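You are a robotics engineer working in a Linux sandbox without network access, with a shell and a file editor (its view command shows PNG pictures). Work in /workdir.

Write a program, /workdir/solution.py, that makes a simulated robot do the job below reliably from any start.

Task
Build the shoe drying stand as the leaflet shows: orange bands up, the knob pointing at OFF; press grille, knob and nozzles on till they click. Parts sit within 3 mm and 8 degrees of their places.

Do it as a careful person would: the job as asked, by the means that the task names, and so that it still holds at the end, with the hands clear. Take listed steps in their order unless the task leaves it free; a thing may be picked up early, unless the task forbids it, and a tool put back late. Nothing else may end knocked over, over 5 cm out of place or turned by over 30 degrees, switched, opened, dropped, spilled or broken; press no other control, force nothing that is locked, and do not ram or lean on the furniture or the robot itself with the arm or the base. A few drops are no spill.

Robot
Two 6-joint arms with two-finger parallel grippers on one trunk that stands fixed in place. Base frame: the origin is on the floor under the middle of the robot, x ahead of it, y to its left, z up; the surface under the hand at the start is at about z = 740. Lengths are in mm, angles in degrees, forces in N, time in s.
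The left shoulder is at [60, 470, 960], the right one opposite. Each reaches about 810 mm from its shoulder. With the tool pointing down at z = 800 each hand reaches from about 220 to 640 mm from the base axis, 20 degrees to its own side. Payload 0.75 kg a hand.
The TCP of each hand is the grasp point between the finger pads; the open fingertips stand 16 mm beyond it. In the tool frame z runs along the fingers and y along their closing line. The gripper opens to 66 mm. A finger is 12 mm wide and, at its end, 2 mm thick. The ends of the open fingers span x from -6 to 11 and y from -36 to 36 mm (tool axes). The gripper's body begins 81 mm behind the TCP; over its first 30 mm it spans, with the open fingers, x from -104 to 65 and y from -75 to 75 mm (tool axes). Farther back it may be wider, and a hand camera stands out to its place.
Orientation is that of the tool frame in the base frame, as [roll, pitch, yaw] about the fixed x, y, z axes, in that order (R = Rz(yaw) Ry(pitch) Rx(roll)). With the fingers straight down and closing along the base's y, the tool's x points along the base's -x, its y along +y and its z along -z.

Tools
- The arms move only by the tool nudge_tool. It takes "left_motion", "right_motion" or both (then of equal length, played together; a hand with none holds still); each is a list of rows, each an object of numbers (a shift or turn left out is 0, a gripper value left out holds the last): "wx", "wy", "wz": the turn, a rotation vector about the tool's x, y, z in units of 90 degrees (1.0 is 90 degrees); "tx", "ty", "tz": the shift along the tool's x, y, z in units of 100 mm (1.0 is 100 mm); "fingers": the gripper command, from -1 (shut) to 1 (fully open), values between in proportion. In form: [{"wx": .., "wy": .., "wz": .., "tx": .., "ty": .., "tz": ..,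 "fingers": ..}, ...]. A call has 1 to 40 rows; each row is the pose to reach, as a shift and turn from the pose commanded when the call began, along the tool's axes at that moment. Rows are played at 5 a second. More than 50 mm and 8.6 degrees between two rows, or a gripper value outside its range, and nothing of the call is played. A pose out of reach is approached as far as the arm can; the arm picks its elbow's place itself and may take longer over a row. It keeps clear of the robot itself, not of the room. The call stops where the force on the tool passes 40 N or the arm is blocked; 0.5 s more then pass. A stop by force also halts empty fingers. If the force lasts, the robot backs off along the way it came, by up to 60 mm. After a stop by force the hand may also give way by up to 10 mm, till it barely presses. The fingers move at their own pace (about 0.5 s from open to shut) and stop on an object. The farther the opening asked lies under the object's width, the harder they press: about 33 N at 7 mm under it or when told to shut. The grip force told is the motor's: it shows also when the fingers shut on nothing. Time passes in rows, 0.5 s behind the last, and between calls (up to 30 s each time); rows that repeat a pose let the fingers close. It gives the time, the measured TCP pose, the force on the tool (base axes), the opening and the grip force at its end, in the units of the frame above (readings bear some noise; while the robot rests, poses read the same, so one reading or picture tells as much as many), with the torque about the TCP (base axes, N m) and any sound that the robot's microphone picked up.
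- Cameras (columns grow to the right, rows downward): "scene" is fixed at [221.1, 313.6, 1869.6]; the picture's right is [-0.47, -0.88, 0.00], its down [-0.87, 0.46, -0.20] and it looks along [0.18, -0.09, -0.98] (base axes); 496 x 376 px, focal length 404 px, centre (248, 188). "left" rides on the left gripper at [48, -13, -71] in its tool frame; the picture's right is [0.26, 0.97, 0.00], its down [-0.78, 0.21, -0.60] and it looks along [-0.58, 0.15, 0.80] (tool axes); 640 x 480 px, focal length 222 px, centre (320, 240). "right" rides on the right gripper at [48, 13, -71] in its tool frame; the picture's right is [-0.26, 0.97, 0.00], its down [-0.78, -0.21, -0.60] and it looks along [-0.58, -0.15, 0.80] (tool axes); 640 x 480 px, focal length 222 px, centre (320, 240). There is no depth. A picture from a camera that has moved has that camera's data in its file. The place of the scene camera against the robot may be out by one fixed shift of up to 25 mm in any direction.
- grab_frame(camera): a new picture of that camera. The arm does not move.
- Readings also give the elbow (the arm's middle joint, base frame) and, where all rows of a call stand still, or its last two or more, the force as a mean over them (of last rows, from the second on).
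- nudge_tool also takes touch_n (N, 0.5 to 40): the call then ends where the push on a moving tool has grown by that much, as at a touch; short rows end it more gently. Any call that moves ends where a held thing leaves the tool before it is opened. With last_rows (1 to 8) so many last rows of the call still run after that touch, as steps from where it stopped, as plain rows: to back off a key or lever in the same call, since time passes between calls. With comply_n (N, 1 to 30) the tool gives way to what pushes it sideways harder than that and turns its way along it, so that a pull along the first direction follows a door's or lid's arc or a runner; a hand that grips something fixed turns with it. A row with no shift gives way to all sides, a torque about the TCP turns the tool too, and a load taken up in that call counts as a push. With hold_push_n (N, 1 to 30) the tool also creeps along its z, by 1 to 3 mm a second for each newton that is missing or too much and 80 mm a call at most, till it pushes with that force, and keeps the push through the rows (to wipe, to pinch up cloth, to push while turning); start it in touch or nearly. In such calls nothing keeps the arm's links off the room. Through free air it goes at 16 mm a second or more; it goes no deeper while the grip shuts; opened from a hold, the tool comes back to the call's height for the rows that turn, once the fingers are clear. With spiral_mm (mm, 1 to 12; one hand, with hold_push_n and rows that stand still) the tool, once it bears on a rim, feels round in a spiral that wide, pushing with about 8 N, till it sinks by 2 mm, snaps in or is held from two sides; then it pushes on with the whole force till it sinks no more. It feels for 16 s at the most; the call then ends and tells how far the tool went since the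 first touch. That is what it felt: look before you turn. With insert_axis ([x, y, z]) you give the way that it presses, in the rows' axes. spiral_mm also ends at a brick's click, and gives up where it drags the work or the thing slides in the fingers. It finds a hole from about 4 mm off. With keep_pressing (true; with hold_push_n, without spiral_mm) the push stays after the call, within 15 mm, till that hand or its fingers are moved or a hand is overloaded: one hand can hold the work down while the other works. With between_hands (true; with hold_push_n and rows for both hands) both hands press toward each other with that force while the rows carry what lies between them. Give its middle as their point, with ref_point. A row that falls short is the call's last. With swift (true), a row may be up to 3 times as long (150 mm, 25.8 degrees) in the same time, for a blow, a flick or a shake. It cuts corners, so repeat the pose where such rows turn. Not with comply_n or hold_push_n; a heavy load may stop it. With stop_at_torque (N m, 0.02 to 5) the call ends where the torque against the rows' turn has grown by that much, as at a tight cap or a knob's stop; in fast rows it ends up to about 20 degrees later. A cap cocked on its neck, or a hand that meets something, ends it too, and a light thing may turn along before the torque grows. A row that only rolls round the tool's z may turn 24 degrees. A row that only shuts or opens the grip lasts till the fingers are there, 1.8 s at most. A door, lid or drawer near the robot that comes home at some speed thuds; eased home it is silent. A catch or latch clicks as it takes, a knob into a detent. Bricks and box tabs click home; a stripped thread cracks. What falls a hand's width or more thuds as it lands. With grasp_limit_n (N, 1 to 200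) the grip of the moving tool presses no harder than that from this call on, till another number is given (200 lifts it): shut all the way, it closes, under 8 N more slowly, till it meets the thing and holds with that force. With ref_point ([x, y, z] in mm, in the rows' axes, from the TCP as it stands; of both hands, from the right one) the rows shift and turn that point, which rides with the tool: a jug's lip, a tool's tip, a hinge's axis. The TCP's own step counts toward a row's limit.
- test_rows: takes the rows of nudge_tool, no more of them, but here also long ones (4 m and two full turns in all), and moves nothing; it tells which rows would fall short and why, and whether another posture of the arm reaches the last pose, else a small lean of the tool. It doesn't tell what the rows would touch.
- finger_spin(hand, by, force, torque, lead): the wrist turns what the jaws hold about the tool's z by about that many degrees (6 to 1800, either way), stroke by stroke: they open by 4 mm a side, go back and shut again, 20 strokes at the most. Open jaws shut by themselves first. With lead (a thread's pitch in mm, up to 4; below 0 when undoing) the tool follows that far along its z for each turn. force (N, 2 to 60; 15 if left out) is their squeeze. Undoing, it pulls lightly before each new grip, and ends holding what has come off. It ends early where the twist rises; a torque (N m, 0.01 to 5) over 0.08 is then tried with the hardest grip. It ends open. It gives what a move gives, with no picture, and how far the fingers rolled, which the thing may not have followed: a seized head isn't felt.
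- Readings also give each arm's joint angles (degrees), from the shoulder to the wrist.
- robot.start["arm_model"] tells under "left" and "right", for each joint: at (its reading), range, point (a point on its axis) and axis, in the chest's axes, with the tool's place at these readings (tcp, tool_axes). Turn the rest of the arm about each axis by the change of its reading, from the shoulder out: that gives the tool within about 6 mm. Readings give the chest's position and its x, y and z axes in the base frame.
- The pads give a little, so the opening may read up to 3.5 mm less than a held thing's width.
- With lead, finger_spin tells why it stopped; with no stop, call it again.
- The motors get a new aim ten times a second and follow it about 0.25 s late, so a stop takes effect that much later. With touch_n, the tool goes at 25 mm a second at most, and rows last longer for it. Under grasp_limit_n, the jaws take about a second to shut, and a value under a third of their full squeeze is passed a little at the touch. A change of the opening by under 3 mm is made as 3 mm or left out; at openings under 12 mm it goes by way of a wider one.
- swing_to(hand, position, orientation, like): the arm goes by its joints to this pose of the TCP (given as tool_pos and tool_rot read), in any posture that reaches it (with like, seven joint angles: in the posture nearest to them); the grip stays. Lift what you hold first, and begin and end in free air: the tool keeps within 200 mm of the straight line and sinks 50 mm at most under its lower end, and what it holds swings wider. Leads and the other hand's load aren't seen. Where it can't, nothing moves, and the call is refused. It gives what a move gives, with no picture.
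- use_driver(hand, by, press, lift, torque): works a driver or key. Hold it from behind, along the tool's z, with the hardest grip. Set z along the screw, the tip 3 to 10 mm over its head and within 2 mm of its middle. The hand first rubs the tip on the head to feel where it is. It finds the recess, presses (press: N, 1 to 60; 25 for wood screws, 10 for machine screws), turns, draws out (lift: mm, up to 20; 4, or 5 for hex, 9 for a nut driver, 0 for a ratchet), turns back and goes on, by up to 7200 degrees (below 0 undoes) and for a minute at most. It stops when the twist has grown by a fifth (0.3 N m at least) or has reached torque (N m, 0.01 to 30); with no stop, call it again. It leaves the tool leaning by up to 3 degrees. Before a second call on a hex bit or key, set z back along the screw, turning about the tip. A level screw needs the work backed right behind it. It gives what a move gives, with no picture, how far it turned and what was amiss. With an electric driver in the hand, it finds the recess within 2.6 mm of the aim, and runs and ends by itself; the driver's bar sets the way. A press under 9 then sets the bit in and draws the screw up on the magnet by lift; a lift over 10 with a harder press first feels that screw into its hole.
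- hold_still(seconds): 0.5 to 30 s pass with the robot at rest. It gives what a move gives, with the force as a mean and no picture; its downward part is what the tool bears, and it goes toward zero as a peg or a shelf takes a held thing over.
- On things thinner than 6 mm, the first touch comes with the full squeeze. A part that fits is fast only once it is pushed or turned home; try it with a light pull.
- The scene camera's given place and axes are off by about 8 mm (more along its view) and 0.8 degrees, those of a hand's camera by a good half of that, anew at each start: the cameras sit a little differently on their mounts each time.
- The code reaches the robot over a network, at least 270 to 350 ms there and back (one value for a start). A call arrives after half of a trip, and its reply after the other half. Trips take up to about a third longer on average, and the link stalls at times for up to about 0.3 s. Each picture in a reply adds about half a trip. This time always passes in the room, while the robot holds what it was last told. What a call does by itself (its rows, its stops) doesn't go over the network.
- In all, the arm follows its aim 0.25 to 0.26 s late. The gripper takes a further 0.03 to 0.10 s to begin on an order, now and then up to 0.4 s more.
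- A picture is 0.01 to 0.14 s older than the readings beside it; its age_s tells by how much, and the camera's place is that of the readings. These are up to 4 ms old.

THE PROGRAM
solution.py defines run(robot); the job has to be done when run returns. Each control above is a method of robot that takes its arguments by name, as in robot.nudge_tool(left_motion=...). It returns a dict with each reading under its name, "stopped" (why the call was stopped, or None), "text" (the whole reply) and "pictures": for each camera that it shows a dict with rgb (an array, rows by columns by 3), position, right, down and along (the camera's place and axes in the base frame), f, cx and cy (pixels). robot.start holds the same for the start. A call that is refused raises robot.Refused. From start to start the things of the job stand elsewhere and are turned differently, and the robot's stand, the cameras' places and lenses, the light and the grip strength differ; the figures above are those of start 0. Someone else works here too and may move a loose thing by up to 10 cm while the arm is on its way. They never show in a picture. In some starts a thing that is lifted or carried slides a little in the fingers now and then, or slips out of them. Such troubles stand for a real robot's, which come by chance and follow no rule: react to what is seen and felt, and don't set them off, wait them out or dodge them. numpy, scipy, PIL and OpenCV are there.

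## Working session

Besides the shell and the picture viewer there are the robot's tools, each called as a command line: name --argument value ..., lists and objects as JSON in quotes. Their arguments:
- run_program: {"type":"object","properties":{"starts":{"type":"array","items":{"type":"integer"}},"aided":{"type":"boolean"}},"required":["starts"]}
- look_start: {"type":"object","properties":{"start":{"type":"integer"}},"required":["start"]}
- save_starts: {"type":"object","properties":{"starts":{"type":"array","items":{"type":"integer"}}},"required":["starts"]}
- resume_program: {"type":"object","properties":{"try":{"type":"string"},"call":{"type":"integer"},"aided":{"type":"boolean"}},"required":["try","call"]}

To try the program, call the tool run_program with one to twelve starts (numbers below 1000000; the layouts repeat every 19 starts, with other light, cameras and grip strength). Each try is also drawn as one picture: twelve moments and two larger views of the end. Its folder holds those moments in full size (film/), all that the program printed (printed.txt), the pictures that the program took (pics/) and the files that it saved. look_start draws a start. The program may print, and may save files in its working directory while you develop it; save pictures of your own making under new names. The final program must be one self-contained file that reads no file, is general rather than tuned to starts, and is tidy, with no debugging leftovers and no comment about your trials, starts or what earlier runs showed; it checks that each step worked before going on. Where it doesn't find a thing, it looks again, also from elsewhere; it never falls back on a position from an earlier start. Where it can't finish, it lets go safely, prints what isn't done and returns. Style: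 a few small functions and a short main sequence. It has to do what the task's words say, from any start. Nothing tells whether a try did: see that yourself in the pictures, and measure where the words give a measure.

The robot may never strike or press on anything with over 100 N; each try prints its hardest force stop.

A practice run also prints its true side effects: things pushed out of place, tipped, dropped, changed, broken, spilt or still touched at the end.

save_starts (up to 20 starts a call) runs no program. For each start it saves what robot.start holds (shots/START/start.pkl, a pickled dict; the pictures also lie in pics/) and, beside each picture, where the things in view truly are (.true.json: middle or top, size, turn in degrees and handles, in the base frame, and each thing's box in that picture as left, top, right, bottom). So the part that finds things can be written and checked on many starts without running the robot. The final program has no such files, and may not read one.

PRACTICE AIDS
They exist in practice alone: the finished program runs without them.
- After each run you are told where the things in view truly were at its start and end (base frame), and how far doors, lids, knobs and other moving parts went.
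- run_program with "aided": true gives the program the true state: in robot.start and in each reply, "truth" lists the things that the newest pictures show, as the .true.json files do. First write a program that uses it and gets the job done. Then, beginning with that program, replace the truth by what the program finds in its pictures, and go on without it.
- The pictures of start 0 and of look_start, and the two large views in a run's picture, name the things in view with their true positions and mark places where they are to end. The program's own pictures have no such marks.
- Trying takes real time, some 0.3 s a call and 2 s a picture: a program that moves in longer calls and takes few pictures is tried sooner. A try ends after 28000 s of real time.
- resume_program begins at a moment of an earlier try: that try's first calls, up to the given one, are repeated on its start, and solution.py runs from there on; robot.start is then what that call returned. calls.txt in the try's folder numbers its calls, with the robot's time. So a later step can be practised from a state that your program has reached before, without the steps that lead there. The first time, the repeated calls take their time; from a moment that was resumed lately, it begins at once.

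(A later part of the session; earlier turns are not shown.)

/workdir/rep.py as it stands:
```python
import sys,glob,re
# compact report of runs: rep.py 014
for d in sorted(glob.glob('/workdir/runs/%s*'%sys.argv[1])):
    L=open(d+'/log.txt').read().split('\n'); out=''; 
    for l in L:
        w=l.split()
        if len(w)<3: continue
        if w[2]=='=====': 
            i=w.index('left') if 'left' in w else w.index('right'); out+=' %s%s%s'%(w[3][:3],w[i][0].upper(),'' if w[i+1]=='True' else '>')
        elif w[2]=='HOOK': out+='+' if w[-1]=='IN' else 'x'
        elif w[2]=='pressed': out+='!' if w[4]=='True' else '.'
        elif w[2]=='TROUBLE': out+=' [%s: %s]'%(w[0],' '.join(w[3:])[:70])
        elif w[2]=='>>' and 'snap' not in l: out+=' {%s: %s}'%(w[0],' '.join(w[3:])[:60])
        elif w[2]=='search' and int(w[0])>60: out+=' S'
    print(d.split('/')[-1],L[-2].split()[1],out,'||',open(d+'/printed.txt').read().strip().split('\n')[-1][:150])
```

run_program --starts '[44,52,53,55,56,57,58,59,60,61]'

```text
start 44: the program ran to its end; ended at 1125 s after 439 calls; force stops 0; side effects: none; picture: runs/030_start44/film.png
truly, at the start (base frame, mm): drying stand base middle [484.0, 319.0, 778.0], turned -88.0 degrees; drip cup middle [338.0, 707.0, 747.0], turned -114.0 degrees; short air tube middle [624.0, -15.0, 782.0], turned 80.0 degrees; cedar insert middle [339.0, 826.0, 755.0], turned 20.0 degrees; drip cup middle [328.0, 53.0, 747.0], turned 126.0 degrees; short air tube middle [712.0, 519.0, 782.0], turned -66.0 degrees; cedar insert middle [525.0, 755.0, 755.0], turned -99.0 degrees; drip cup middle [300.0, 611.0, 747.0], turned 54.0 degrees; long air tube middle [302.0, 182.0, 805.0], turned -49.0 degrees; cedar insert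 middle [308.0, 284.0, 755.0], turned 79.0 degrees; drip cup middle [331.0, -118.0, 747.0], turned -42.0 degrees; long air tube middle [793.0, 565.0, 805.0], turned -170.0 degrees; cedar insert middle [647.0, 124.0, 755.0], turned 153.0 degrees; air filter middle [620.0, 328.0, 749.0], turned -151.0 degrees; air nozzle middle [544.0, 546.0, 761.0], turned 111.0 degrees; air nozzle middle [514.0, 651.0, 761.0], turned -137.0 degrees
truly, at the end (base frame, mm): drying stand base middle [484.0, 319.0, 778.0], turned -88.0 degrees; drip cup middle [512.0, 452.0, 793.0], turned -125.0 degrees; short air tube middle [515.0, 365.0, 832.0], turned -29.0 degrees; drip cup middle [516.0, 276.0, 793.0], turned -165.0 degrees; short air tube middle [512.0, 452.0, 832.0], turned 28.0 degrees; drip cup middle [515.0, 364.0, 793.0], turned 67.0 degrees; long air tube middle [519.0, 188.0, 855.0], turned -16.0 degrees; drip cup middle [520.0, 188.0, 793.0], turned 99.0 degrees; long air tube middle [517.0, 276.0, 855.0], turned -107.0 degrees; air filter middle [442.0, 406.0, 795.0], turned 24.0 degrees; air nozzle middle [515.0, 364.0, 885.0], turned 92.0 degrees; air nozzle middle [512.0, 452.0, 885.0], turned 92.0 degrees; air nozzle middle [519.0, 189.0, 930.0], turned -164.0 degrees; air nozzle middle [517.0, 276.0, 930.0], turned 104.0 degrees; filter grille middle [441.0, 406.0, 798.0], turned 69.0 degrees; timer knob middle [446.0, 230.0, 796.0], turned -88.0 degrees
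The stand is built.

start 52: the program ran to its end; ended at 1184 s after 458 calls; force stops 0; side effects: none; picture: runs/030_start52/film.png
truly, at the start (base frame, mm): drying stand base middle [561.0, 132.0, 778.0], turned 65.0 degrees; drip cup middle [468.0, 402.0, 747.0], turned 176.0 degrees; short air tube middle [303.0, 21.0, 782.0], turned -75.0 degrees; cedar insert middle [433.0, 569.0, 755.0], turned 108.0 degrees; drip cup middle [550.0, -111.0, 747.0], turned -7.0 degrees; short air tube middle [450.0, 512.0, 782.0], turned 178.0 degrees; cedar insert middle [575.0, 413.0, 755.0], turned -138.0 degrees; drip cup middle [318.0, 443.0, 747.0], turned 140.0 degrees; long air tube middle [343.0, -59.0, 805.0], turned -62.0 degrees; cedar insert middle [318.0, 115.0, 755.0], turned -64.0 degrees; drip cup middle [393.0, -184.0, 747.0], turned 48.0 degrees; long air tube middle [375.0, 521.0, 805.0], turned -5.0 degrees; cedar insert middle [335.0, 239.0, 755.0], turned 174.0 degrees; air filter middle [272.0, 233.0, 749.0], turned 176.0 degrees; air nozzle middle [623.0, 487.0, 761.0], turned -81.0 degrees; air nozzle middle [520.0, 489.0, 761.0], turned -152.0 degrees
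truly, at the end (base frame, mm): drying stand base middle [560.0, 132.0, 778.0], turned 65.0 degrees; drip cup middle [587.0, 265.0, 793.0], turned -49.0 degrees; short air tube middle [475.0, 26.0, 832.0], turned 16.0 degrees; drip cup middle [512.0, 106.0, 793.0], turned -59.0 degrees; short air tube middle [512.0, 105.0, 832.0], turned 31.0 degrees; drip cup middle [550.0, 185.0, 793.0], turned 33.0 degrees; long air tube middle [549.0, 185.0, 855.0], turned -9.0 degrees; drip cup middle [474.0, 26.0, 793.0], turned -68.0 degrees; long air tube middle [587.0, 265.0, 855.0], turned 12.0 degrees; air filter middle [560.0, 35.0, 795.0], turned -24.0 degrees; air nozzle middle [587.0, 265.0, 930.0], turned 87.0 degrees; air nozzle middle [550.0, 186.0, 930.0], turned -135.0 degrees; air nozzle middle [512.0, 106.0, 885.0], turned 162.0 degrees; air nozzle middle [476.0, 26.0, 886.0], turned -164.0 degrees; filter grille middle [559.0, 36.0, 798.0], turned -154.0 degrees; timer knob middle [633.0, 195.0, 796.0], turned 66.0 degrees
The stand is built.

start 53: the program ran to its end; ended at 1377 s after 547 calls; force stops 0; side effects: none; picture: runs/030_start53/film.png
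truly, at the start (base frame, mm): drying stand base middle [529.0, 210.0, 778.0], turned -94.0 degrees; drip cup middle [439.0, 693.0, 747.0], turned -113.0 degrees; short air tube middle [602.0, -144.0, 782.0], turned -128.0 degrees; cedar insert middle [517.0, 533.0, 755.0], turned -84.0 degrees; drip cup middle [515.0, -206.0, 747.0], turned 46.0 degrees; short air tube middle [314.0, 371.0, 782.0], turned 150.0 degrees; cedar insert middle [442.0, 545.0, 755.0], turned 61.0 degrees; drip cup middle [373.0, 509.0, 747.0], turned 156.0 degrees; long air tube middle [490.0, -63.0, 805.0], turned 150.0 degrees; cedar insert middle [354.0, -241.0, 755.0], turned 7.0 degrees; drip cup middle [410.0, -15.0, 747.0], turned 15.0 degrees; long air tube middle [403.0, 376.0, 805.0], turned -163.0 degrees; cedar insert middle [317.0, 46.0, 755.0], turned -64.0 degrees; air filter middle [489.0, 471.0, 749.0], turned 156.0 degrees; air nozzle middle [746.0, 608.0, 761.0], turned -19.0 degrees; air nozzle middle [339.0, 676.0, 761.0], turned -62.0 degrees
truly, at the end (base frame, mm): drying stand base middle [529.0, 210.0, 778.0], turned -94.0 degrees; drip cup middle [570.0, 340.0, 793.0], turned -50.0 degrees; short air tube middle [564.0, 252.0, 832.0], turned -163.0 degrees; drip cup middle [552.0, 76.0, 793.0], turned 52.0 degrees; short air tube middle [571.0, 340.0, 832.0], turned -71.0 degrees; drip cup middle [564.0, 252.0, 793.0], turned 70.0 degrees; long air tube middle [551.0, 77.0, 855.0], turned -168.0 degrees; cedar insert middle [551.0, 76.0, 919.0], turned -80.0 degrees; drip cup middle [558.0, 164.0, 793.0], turned 50.0 degrees; long air tube middle [558.0, 164.0, 855.0], turned -134.0 degrees; air filter middle [496.0, 300.0, 795.0], turned -20.0 degrees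; air nozzle middle [564.0, 252.0, 886.0], turned 179.0 degrees; air nozzle middle [571.0, 340.0, 886.0], turned 85.0 degrees; air nozzle middle [552.0, 77.0, 930.0], turned -154.0 degrees; air nozzle middle [558.0, 164.0, 931.0], turned 103.0 degrees; filter grille middle [496.0, 301.0, 798.0], turned 54.0 degrees
Trying again: the filter is not where it was.
The stand is built.

start 55: the program ran to its end; ended at 1170 s after 445 calls; force stops 0; side effects: none; picture: runs/030_start55/film.png
truly, at the start (base frame, mm): drying stand base middle [513.0, 175.0, 778.0], turned -90.0 degrees; drip cup middle [287.0, 560.0, 747.0], turned 154.0 degrees; short air tube middle [651.0, 75.0, 782.0], turned -30.0 degrees; cedar insert middle [490.0, 459.0, 755.0], turned 112.0 degrees; drip cup middle [300.0, -88.0, 747.0], turned 45.0 degrees; short air tube middle [654.0, 531.0, 782.0], turned -141.0 degrees; cedar insert middle [298.0, 342.0, 755.0], turned -133.0 degrees; drip cup middle [409.0, 450.0, 747.0], turned 175.0 degrees; long air tube middle [603.0, -228.0, 805.0], turned -166.0 degrees; cedar insert middle [353.0, 219.0, 755.0], turned -51.0 degrees; drip cup middle [338.0, -196.0, 747.0], turned 127.0 degrees; long air tube middle [386.0, 347.0, 805.0], turned 89.0 degrees; cedar insert middle [390.0, 3.0, 755.0], turned -3.0 degrees; air filter middle [374.0, 157.0, 749.0], turned -78.0 degrees; air nozzle middle [387.0, 582.0, 761.0], turned 38.0 degrees; air nozzle middle [547.0, 544.0, 761.0], turned 159.0 degrees
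truly, at the end (base frame, mm): drying stand base middle [513.0, 175.0, 778.0], turned -90.0 degrees; drip cup middle [546.0, 307.0, 793.0], turned -174.0 degrees; short air tube middle [544.0, 219.0, 832.0], turned 41.0 degrees; drip cup middle [545.0, 130.0, 793.0], turned 74.0 degrees; short air tube middle [545.0, 307.0, 832.0], turned 90.0 degrees; drip cup middle [544.0, 219.0, 793.0], turned 30.0 degrees; long air tube middle [544.0, 43.0, 855.0], turned 165.0 degrees; drip cup middle [544.0, 42.0, 793.0], turned 46.0 degrees; long air tube middle [544.0, 130.0, 855.0], turned 171.0 degrees; cedar insert middle [544.0, 43.0, 919.0], turned -26.0 degrees; air nozzle middle [545.0, 307.0, 886.0], turned 89.0 degrees; air nozzle middle [545.0, 219.0, 885.0], turned -159.0 degrees; air nozzle middle [544.0, 43.0, 931.0], turned -110.0 degrees; air nozzle middle [544.0, 131.0, 930.0], turned -164.0 degrees; filter grille middle [473.0, 263.0, 798.0], turned -92.0 degrees; timer knob middle [473.0, 87.0, 796.0], turned -91.0 degrees
The stand is built.

start 56: the program ran to its end; ended at 1143 s after 452 calls; force stops 0; side effects: none; picture: runs/030_start56/film.png
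truly, at the start (base frame, mm): drying stand base middle [547.0, 79.0, 778.0], turned -92.0 degrees; drip cup middle [325.0, 571.0, 747.0], turned -37.0 degrees; short air tube middle [653.0, -148.0, 782.0], turned -5.0 degrees; cedar insert middle [301.0, 336.0, 755.0], turned -78.0 degrees; drip cup middle [391.0, 191.0, 747.0], turned 132.0 degrees; short air tube middle [559.0, 510.0, 782.0], turned -20.0 degrees; cedar insert middle [482.0, 280.0, 755.0], turned 179.0 degrees; drip cup middle [367.0, 413.0, 747.0], turned -36.0 degrees; long air tube middle [337.0, -137.0, 805.0], turned -43.0 degrees; cedar insert middle [570.0, -126.0, 755.0], turned 83.0 degrees; drip cup middle [431.0, -241.0, 747.0], turned 4.0 degrees; long air tube middle [635.0, 408.0, 805.0], turned 128.0 degrees; cedar insert middle [337.0, -323.0, 755.0], turned 115.0 degrees; air filter middle [308.0, 24.0, 749.0], turned 3.0 degrees; air nozzle middle [535.0, 651.0, 761.0], turned -25.0 degrees; air nozzle middle [545.0, 337.0, 761.0], turned -95.0 degrees
truly, at the end (base frame, mm): drying stand base middle [547.0, 79.0, 778.0], turned -92.0 degrees; drip cup middle [584.0, 210.0, 793.0], turned 171.0 degrees; short air tube middle [580.0, 122.0, 832.0], turned -75.0 degrees; drip cup middle [578.0, 34.0, 793.0], turned 89.0 degrees; short air tube middle [584.0, 210.0, 832.0], turned -165.0 degrees; drip cup middle [580.0, 122.0, 793.0], turned -146.0 degrees; long air tube middle [574.0, -54.0, 855.0], turned 36.0 degrees; cedar insert middle [576.0, 34.0, 919.0], turned 170.0 degrees; drip cup middle [573.0, -54.0, 793.0], turned 91.0 degrees; long air tube middle [577.0, 34.0, 855.0], turned 150.0 degrees; air filter middle [510.0, 169.0, 795.0], turned 161.0 degrees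; air nozzle middle [584.0, 210.0, 885.0], turned 90.0 degrees; air nozzle middle [581.0, 122.0, 886.0], turned -161.0 degrees; air nozzle middle [578.0, 35.0, 931.0], turned -152.0 degrees; air nozzle middle [575.0, -54.0, 930.0], turned 168.0 degrees; filter grille middle [510.0, 169.0, 798.0], turned 56.0 degrees
The stand is built.

start 57: the program ran to its end; ended at 1038 s after 418 calls; force stops 0; side effects: none; picture: runs/030_start57/film.png
truly, at the start (base frame, mm): drying stand base middle [464.0, 270.0, 778.0], turned -91.0 degrees; drip cup middle [362.0, 513.0, 747.0], turned -163.0 degrees; short air tube middle [328.0, 55.0, 782.0], turned -122.0 degrees; cedar insert middle [317.0, 586.0, 755.0], turned -146.0 degrees; drip cup middle [264.0, -45.0, 747.0], turned 151.0 degrees; short air tube middle [461.0, 715.0, 782.0], turned -129.0 degrees; cedar insert middle [578.0, 652.0, 755.0], turned -171.0 degrees; drip cup middle [267.0, 683.0, 747.0], turned -121.0 degrees; long air tube middle [427.0, -91.0, 805.0], turned 32.0 degrees; cedar insert middle [331.0, 346.0, 755.0], turned 2.0 degrees; drip cup middle [274.0, -132.0, 747.0], turned 106.0 degrees; long air tube middle [297.0, 418.0, 805.0], turned -107.0 degrees; cedar insert middle [608.0, -75.0, 755.0], turned 172.0 degrees; air filter middle [600.0, 79.0, 749.0], turned -178.0 degrees; air nozzle middle [342.0, 739.0, 761.0], turned 91.0 degrees; air nozzle middle [481.0, 612.0, 761.0], turned 152.0 degrees
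truly, at the end (base frame, mm): drying stand base middle [464.0, 270.0, 778.0], turned -91.0 degrees; drip cup middle [497.0, 314.0, 793.0], turned 47.0 degrees; short air tube middle [497.0, 314.0, 832.0], turned -40.0 degrees; drip cup middle [496.0, 226.0, 793.0], turned -156.0 degrees; short air tube middle [499.0, 402.0, 832.0], turned 115.0 degrees; drip cup middle [498.0, 402.0, 793.0], turned 87.0 degrees; long air tube middle [494.0, 137.0, 855.0], turned 92.0 degrees; drip cup middle [494.0, 137.0, 793.0], turned -155.0 degrees; long air tube middle [496.0, 226.0, 855.0], turned 34.0 degrees; cedar insert middle [493.0, 137.0, 919.0], turned 38.0 degrees; air filter middle [427.0, 359.0, 795.0], turned 143.0 degrees; air nozzle middle [499.0, 402.0, 885.0], turned 88.0 degrees; air nozzle middle [497.0, 314.0, 885.0], turned -159.0 degrees; air nozzle middle [495.0, 225.0, 930.0], turned 70.0 degrees; air nozzle middle [494.0, 139.0, 931.0], turned -102.0 degrees; filter grille middle [426.0, 359.0, 798.0], turned 62.0 degrees
The stand is built.

start 58: the program ran to its end; ended at 1149 s after 445 calls; force stops 0; side effects: none; picture: runs/030_start58/film.png
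truly, at the start (base frame, mm): drying stand base middle [525.0, 140.0, 778.0], turned -89.0 degrees; drip cup middle [334.0, 626.0, 747.0], turned -149.0 degrees; short air tube middle [674.0, 64.0, 782.0], turned 48.0 degrees; cedar insert middle [405.0, 352.0, 755.0], turned 61.0 degrees; drip cup middle [559.0, -155.0, 747.0], turned -91.0 degrees; short air tube middle [550.0, 355.0, 782.0], turned 125.0 degrees; cedar insert middle [407.0, 106.0, 755.0], turned -161.0 degrees; drip cup middle [327.0, 236.0, 747.0], turned -109.0 degrees; long air tube middle [294.0, -112.0, 805.0], turned 98.0 degrees; cedar insert middle [336.0, 3.0, 755.0], turned -63.0 degrees; drip cup middle [327.0, -185.0, 747.0], turned 28.0 degrees; long air tube middle [551.0, 444.0, 805.0], turned -166.0 degrees; cedar insert middle [497.0, -237.0, 755.0], turned 123.0 degrees; air filter middle [300.0, 79.0, 749.0], turned 102.0 degrees; air nozzle middle [468.0, 421.0, 761.0], turned -148.0 degrees; air nozzle middle [536.0, 516.0, 761.0], turned -131.0 degrees
truly, at the end (base frame, mm): drying stand base middle [525.0, 140.0, 778.0], turned -89.0 degrees; drip cup middle [553.0, 272.0, 793.0], turned -177.0 degrees; short air tube middle [555.0, 184.0, 832.0], turned 109.0 degrees; drip cup middle [558.0, 97.0, 793.0], turned -50.0 degrees; short air tube middle [553.0, 273.0, 832.0], turned -64.0 degrees; drip cup middle [555.0, 185.0, 793.0], turned 118.0 degrees; long air tube middle [560.0, 9.0, 855.0], turned -179.0 degrees; drip cup middle [559.0, 8.0, 793.0], turned -60.0 degrees; long air tube middle [558.0, 97.0, 855.0], turned -155.0 degrees; air nozzle middle [556.0, 185.0, 886.0], turned -156.0 degrees; air nozzle middle [553.0, 273.0, 885.0], turned 84.0 degrees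; air nozzle middle [560.0, 9.0, 931.0], turned -160.0 degrees; air nozzle middle [558.0, 97.0, 931.0], turned -151.0 degrees; filter grille middle [483.0, 227.0, 798.0], turned -89.0 degrees; timer knob middle [487.0, 51.0, 796.0], turned -90.0 degrees; folded teal t-shirt middle [470.0, 900.0, 771.0], turned -89.0 degrees
The stand is built.

start 59: the program ran to its end; ended at 1427 s after 554 calls; force stops 0; side effects: none; picture: runs/030_start59/film.png
truly, at the start (base frame, mm): drying stand base middle [498.0, 207.0, 778.0], turned -95.0 degrees; drip cup middle [290.0, 429.0, 747.0], turned -145.0 degrees; short air tube middle [330.0, 226.0, 782.0], turned -132.0 degrees; cedar insert middle [599.0, 628.0, 755.0], turned 20.0 degrees; drip cup middle [474.0, -54.0, 747.0], turned 113.0 degrees; short air tube middle [667.0, 330.0, 782.0], turned -36.0 degrees; cedar insert middle [512.0, 504.0, 755.0], turned -153.0 degrees; drip cup middle [311.0, 554.0, 747.0], turned -164.0 degrees; long air tube middle [313.0, 26.0, 805.0], turned 5.0 degrees; cedar insert middle [560.0, -205.0, 755.0], turned 152.0 degrees; drip cup middle [356.0, -38.0, 747.0], turned 172.0 degrees; long air tube middle [443.0, 746.0, 805.0], turned -84.0 degrees; cedar insert middle [348.0, -245.0, 755.0], turned 79.0 degrees; air filter middle [470.0, 440.0, 749.0], turned 111.0 degrees; air nozzle middle [377.0, 470.0, 761.0], turned -87.0 degrees; air nozzle middle [317.0, 652.0, 761.0], turned -66.0 degrees
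truly, at the end (base frame, mm): drying stand base middle [498.0, 207.0, 778.0], turned -95.0 degrees; drip cup middle [534.0, 248.0, 793.0], turned -90.0 degrees; short air tube middle [534.0, 248.0, 832.0], turned -111.0 degrees; drip cup middle [518.0, 72.0, 793.0], turned 168.0 degrees; short air tube middle [543.0, 336.0, 832.0], turned 74.0 degrees; drip cup middle [542.0, 336.0, 793.0], turned -29.0 degrees; long air tube middle [518.0, 72.0, 855.0], turned -84.0 degrees; drip cup middle [527.0, 160.0, 793.0], turned -163.0 degrees; long air tube middle [526.0, 160.0, 855.0], turned -175.0 degrees; air nozzle middle [535.0, 248.0, 886.0], turned -165.0 degrees; air nozzle middle [543.0, 335.0, 885.0], turned 105.0 degrees; air nozzle middle [527.0, 160.0, 931.0], turned -172.0 degrees; air nozzle middle [518.0, 73.0, 931.0], turned -98.0 degrees; filter grille middle [467.0, 298.0, 798.0], turned 105.0 degrees; timer knob middle [450.0, 123.0, 796.0], turned -96.0 degrees
Trying again: the grille is not where it was.
Trying again: the nozzle is not where it was.
The stand is built.

start 60: the program ran to its end; ended at 1097 s after 450 calls; force stops 0; side effects: none; picture: runs/030_start60/film.png
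truly, at the start (base frame, mm): drying stand base middle [563.0, 275.0, 778.0], turned -90.0 degrees; drip cup middle [327.0, 554.0, 747.0], turned 0.0 degrees; short air tube middle [704.0, 162.0, 782.0], turned 125.0 degrees; cedar insert middle [698.0, 477.0, 755.0], turned 73.0 degrees; drip cup middle [555.0, -112.0, 747.0], turned -119.0 degrees; short air tube middle [681.0, 286.0, 782.0], turned -42.0 degrees; cedar insert middle [400.0, 521.0, 755.0], turned -106.0 degrees; drip cup middle [479.0, 540.0, 747.0], turned -140.0 degrees; long air tube middle [497.0, -6.0, 805.0], turned -10.0 degrees; cedar insert middle [392.0, -198.0, 755.0], turned -120.0 degrees; drip cup middle [376.0, -23.0, 747.0], turned 178.0 degrees; long air tube middle [566.0, 543.0, 805.0], turned 11.0 degrees; cedar insert middle [350.0, 143.0, 755.0], turned -136.0 degrees; air filter middle [444.0, 107.0, 749.0], turned -73.0 degrees; air nozzle middle [368.0, 724.0, 761.0], turned 27.0 degrees; air nozzle middle [546.0, 731.0, 761.0], turned 98.0 degrees
truly, at the end (base frame, mm): drying stand base middle [563.0, 275.0, 778.0], turned -90.0 degrees; long air tube middle [595.0, 231.0, 855.0], turned -142.0 degrees; air nozzle middle [595.0, 319.0, 885.0], turned -162.0 degrees; air nozzle middle [595.0, 407.0, 885.0], turned 103.0 degrees; air nozzle middle [595.0, 231.0, 930.0], turned -150.0 degrees; air nozzle middle [595.0, 143.0, 931.0], turned -138.0 degrees; filter grille middle [523.0, 363.0, 798.0], turned -137.0 degrees
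The stand is built.

start 61: the program ran to its end; ended at 1337 s after 520 calls; force stops 0; side effects: none; picture: runs/030_start61/film.png
truly, at the start (base frame, mm): drying stand base middle [582.0, 221.0, 778.0], turned 74.0 degrees; drip cup middle [410.0, 322.0, 747.0], turned 13.0 degrees; short air tube middle [496.0, -79.0, 782.0], turned -39.0 degrees; cedar insert middle [581.0, 570.0, 755.0], turned 108.0 degrees; drip cup middle [321.0, -31.0, 747.0], turned -97.0 degrees; short air tube middle [306.0, 558.0, 782.0], turned 167.0 degrees; cedar insert middle [383.0, 510.0, 755.0], turned 72.0 degrees; drip cup middle [448.0, 674.0, 747.0], turned -97.0 degrees; long air tube middle [552.0, -184.0, 805.0], turned -28.0 degrees; cedar insert middle [563.0, -33.0, 755.0], turned 178.0 degrees; drip cup middle [413.0, -213.0, 747.0], turned -172.0 degrees; long air tube middle [654.0, 471.0, 805.0], turned 74.0 degrees; cedar insert middle [409.0, -9.0, 755.0], turned -38.0 degrees; air filter middle [389.0, 47.0, 749.0], turned -167.0 degrees; air nozzle middle [654.0, 573.0, 761.0], turned -139.0 degrees; air nozzle middle [354.0, 747.0, 761.0], turned -178.0 degrees
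truly, at the end (base frame, mm): drying stand base middle [580.0, 221.0, 778.0], turned 74.0 degrees; drip cup middle [561.0, 272.0, 793.0], turned 26.0 degrees; short air tube middle [512.0, 104.0, 832.0], turned -83.0 degrees; drip cup middle [537.0, 188.0, 793.0], turned -64.0 degrees; short air tube middle [536.0, 188.0, 832.0], turned -168.0 degrees; drip cup middle [586.0, 357.0, 793.0], turned 174.0 degrees; long air tube middle [562.0, 272.0, 855.0], turned -63.0 degrees; drip cup middle [511.0, 104.0, 793.0], turned 124.0 degrees; long air tube middle [587.0, 357.0, 855.0], turned 2.0 degrees; air nozzle middle [562.0, 273.0, 930.0], turned -136.0 degrees; air nozzle middle [587.0, 356.0, 930.0], turned 86.0 degrees; air nozzle middle [537.0, 188.0, 886.0], turned 168.0 degrees; air nozzle middle [512.0, 105.0, 886.0], turned -104.0 degrees; filter grille middle [593.0, 126.0, 798.0], turned 54.0 degrees; timer knob middle [643.0, 294.0, 796.0], turned 72.0 degrees
Trying again: the nozzle is not where it was.
The stand is built.
```

```bash
cd /workdir; python rep.py 030 2>&1 | cut -c1-420 | head -30; ls runs/030_start60; grep -h "TROUBLE\|crooked" runs/030_*/log.txt | cut -c1-150
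```

```text
030_start44 t1116  filL+. griL+.! knoL+! driL+. driL+. driL+. driL+. shoL+. shoR> shoL+. lonL+. lonL+. cedL+. cedL+. cedL+. cedL+. nozL+! nozL+! nozR> nozL+.! nozR> nozL+! || The stand is built.
030_start52 t1177  filL+. griL+...! knoL> knoLx+.! driR+. driR> driL+. driL+. driL+. shoL+. shoL+. lonL+. lonL+. cedL+. cedL+. cedL+. cedL+. nozR+.! nozR> nozL+! nozL+! nozL+! || The stand is built.
030_start53 t1368  filL [52: the filter is not where it was] S filL+. griL+.! knoL+! driL+. driL+. driL+. driR> driL+.. shoL+. shoR> shoL+. lonL+. lonL+. cedL+. cedL+. cedL+. cedR> cedL+. nozL+! nozL> nozL+! nozR> nozL+! nozR+.! || The stand is built.
030_start55 t1162  filL+. griL+! knoL+! driL+. driL+. driL+. driR+. shoL+. shoL+. lonL+. lonR+. cedL+. cedL+. cedL+. cedL+. nozL+! nozL+! nozR> nozLx+.! nozR+.! || The stand is built.
030_start56 t1136  filL+.. griL+.! knoRx+! driL+. driL+. driL+. driR+. shoL+. shoR> shoL+. lonL+. lonR+. cedL+. cedL+. cedR> cedL+. cedR+. nozL+.! nozL+.! nozR+.! nozR+.! || The stand is built.
030_start57 t1030  filL+. griL+.! knoL+! driL+. driL+. driL+. driL+. shoL+. shoL+. lonL+. lonL+. cedL+. cedL+. cedL+. cedR> cedL+. nozL+! nozL+.! nozL+! nozR+.! || The stand is built.
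030_start58 t1139  filL+. griL+.! knoR> knoL+.! driL+. driL+. driR> driL+. driR+. shoL+. shoL+. lonL+. lonL+. cedL+. cedL+. cedL+. cedR+. nozL+.! nozL+.! nozR+.! nozR+.! || The stand is built.
030_start59 t1419  filL+. griL [69: the grille is not where it was] S griL+.! knoL+! driL+. driL+. driL+. driL+. shoL+. shoL+. lonL+. lonL+. cedL+. cedL+. cedR> cedL+. cedR> cedL+. nozL+! nozL+! nozR> nozL [458: the nozzle is not where it was] S nozL+! nozR+.! || The stand is built.
030_start60 t1089  filL+. griL+..! knoL+.! driL+. driL+. driL+. driR> driL+. shoL+. shoL+. lonL+. lonL+. cedL+. cedL+. cedL+. cedR> cedL+. nozL+! nozL+.! nozL+.! nozL> nozL+! || The stand is built.
030_start61 t1328  filL+... griL+...! knoL+.! driR> driL+. driL+. driL+. driL+. shoL+. shoL+. lonR> lonL+. lonL+. cedL+. cedR> cedL+. cedL+. cedL+. nozR+.! nozL> nozL+! nozL+! nozL [446: the nozzle is not where it was] S nozL+! || The stand is built.
calls.txt
cases.pkl
film
film.png
log.txt
pics
printed.txt
rec.pkl
solution.py
52 t165 TROUBLE the filter is not where it was 
69 t202 TROUBLE the grille is not where it was 
458 t1138 TROUBLE the nozzle is not where it was 
446 t1111 TROUBLE the nozzle is not where it was 
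```

View /workdir/runs/030_start60/film.png

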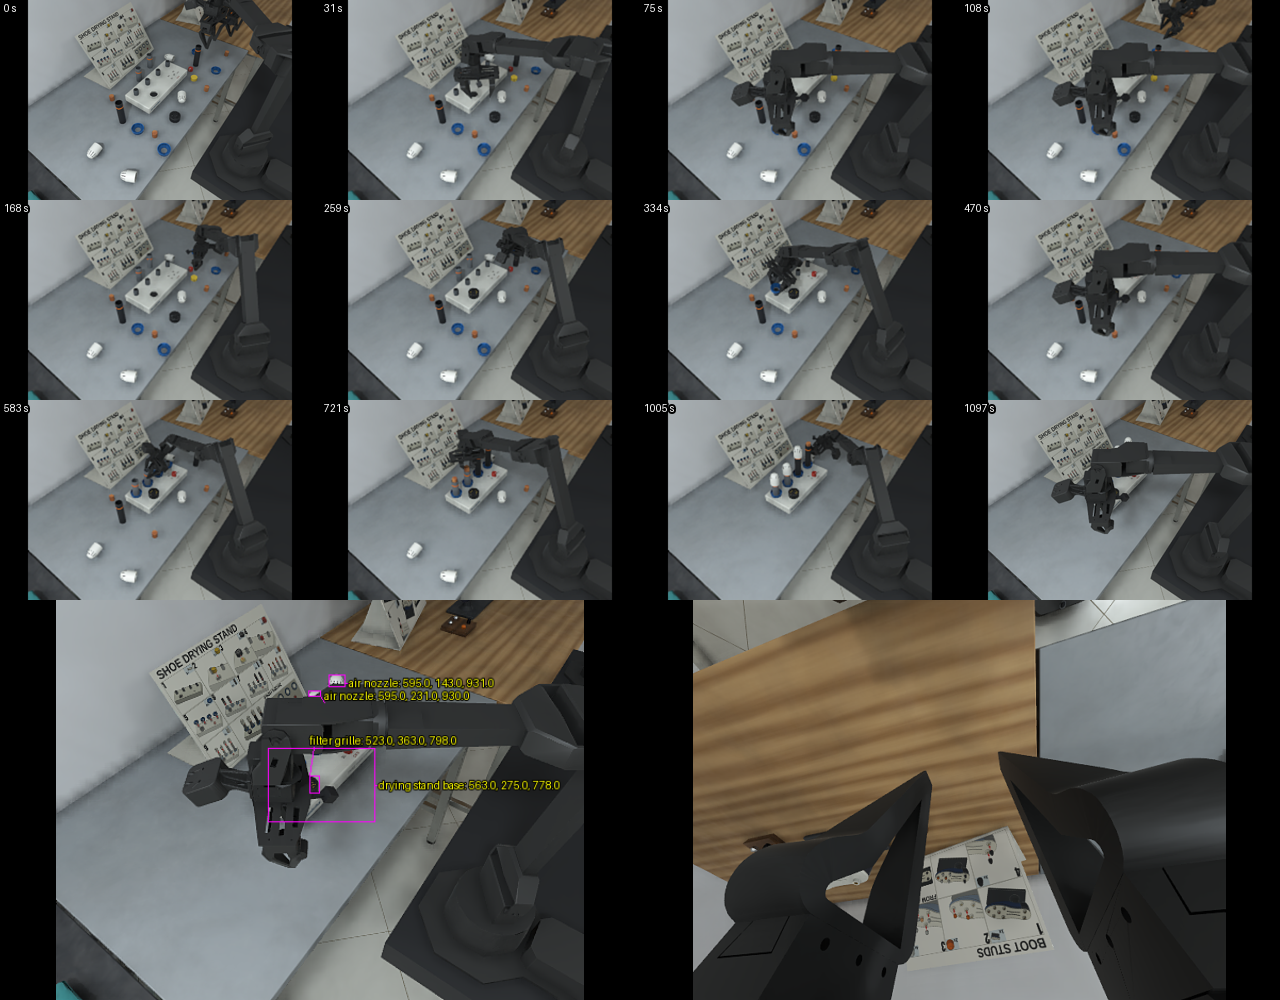

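```bash
cd /workdir && cat mkfinal.py; python mkfinal.py /tmp/final.py; grep -v "note(\|# dev" -n src/*.py | awk -F: '{l=$0; sub(/^[^:]*:[^:]*:/,"",l); if (length(l)>120) print $1":"$2" "length(l)}' | tr '\n' ' '; grep -c "has slipped" runs/02[0-2]*/log.txt runs/02[67]*/log.txt runs/030*/log.txt | grep -v ":0"
```

```text
# builds the final solution.py from src/ (no logging) and checks it
import glob,ast,re,sys,collections
out=sys.argv[1] if len(sys.argv)>1 else 'solution.py'
text='\n\n\n'.join(open(f).read().strip('\n') for f in sorted(glob.glob('/workdir/src/*.py')))+'\n'
text=''.join(l for l in text.splitlines(True) if not l.lstrip().startswith('note(') and not l.rstrip().endswith('# dev'))
open(out,'w').write(text); tree=ast.parse(text)
words=collections.Counter(re.findall(r'[A-Za-z_]\w*',text))
loads=collections.Counter(n.id for n in ast.walk(tree) if isinstance(n,ast.Name) and isinstance(n.ctx,ast.Load))
attrs=collections.Counter(n.attr for n in ast.walk(tree) if isinstance(n,ast.Attribute) and isinstance(n.ctx,ast.Load))
for n in ast.walk(tree):
    if isinstance(n,(ast.FunctionDef,ast.ClassDef)) and not loads[n.name] and not attrs[n.name] and n.name not in('run','__init__'): print('unused',n.name)
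    if isinstance(n,ast.alias) and not loads[n.asname or n.name]: print('unused import',n.name)
    if isinstance(n,ast.Attribute) and isinstance(n.ctx,ast.Store) and not attrs[n.attr]: print('unused attr',n.attr)
    if isinstance(n,ast.FunctionDef):
        L={m.id for m in ast.walk(n) if isinstance(m,ast.Name) and isinstance(m.ctx,ast.Load)}
        S={m.id for m in ast.walk(n) if isinstance(m,ast.Name) and isinstance(m.ctx,ast.Store)}|{a.arg for a in n.args.args}
        if S-L-{'_','self'}: print('unused local',n.name,S-L-{'_','self'})
        if n.end_lineno-n.lineno>24: print('long function',n.name,n.end_lineno-n.lineno+1)
for n in tree.body:
    if isinstance(n,ast.Assign):
        for m in ast.walk(n):
            if isinstance(m,ast.Name) and isinstance(m.ctx,ast.Store) and m.id.isupper() and not loads[m.id]: print('unused const',m.id)
print(len(text.splitlines()),'lines; note' ,words['note'],'open',loads['open'],'; over 120:',sum(len(l)>120 for l in text.splitlines()),'longest',max(map(len,text.splitlines())))
unused local hold_costs {'cost'}
1592 lines; note 0 open 0 ; over 120: 57 longest 155
src/a_arm.py:106 122 src/b_things.py:27 128 src/b_things.py:30 125 src/c_views.py:4 124 src/c_views.py:56 128 src/c_views.py:61 122 src/c_views.py:96 126 src/c_views.py:102 125 src/c_views.py:140 125 src/c_views.py:154 123 src/d_find.py:40 125 src/d_find.py:58 125 src/d_find.py:79 126 src/d_find.py:108 123 src/d_find.py:126 122 src/d_find.py:142 123 src/d_find.py:144 128 src/d_find.py:145 122 src/d_find.py:162 129 src/d_find.py:180 125 src/d_find.py:185 131 src/e_reach.py:22 121 src/e_reach.py:26 134 src/e_reach.py:43 127 src/e_reach.py:51 125 src/e_reach.py:77 123 src/e_reach.py:85 129 src/f_hand.py:66 125 src/f_hand.py:71 132 src/f_hand.py:74 130 src/f_hand.py:94 126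 src/f_hand.py:118 125 src/g_plan.py:9 148 src/g_plan.py:16 121 src/g_plan.py:26 122 src/g_plan.py:31 124 src/g_plan.py:50 124 src/g_plan.py:59 124 src/g_plan.py:86 124 src/g_plan.py:121 128 src/h_bench.py:37 123 src/h_bench.py:40 125 src/h_bench.py:113 139 src/h_bench.py:116 129 src/h_bench.py:131 128 src/i_work.py:53 131 src/i_work.py:55 122 src/i_work.py:77 140 src/i_work.py:113 122 src/i_work.py:136 121 src/i_work.py:194 124 src/i_work.py:197 155 src/i_work.py:201 129 src/i_work.py:215 124 src/i_work.py:223 130 src/i_work.py:269 121 src/i_work.py:296 136 
```

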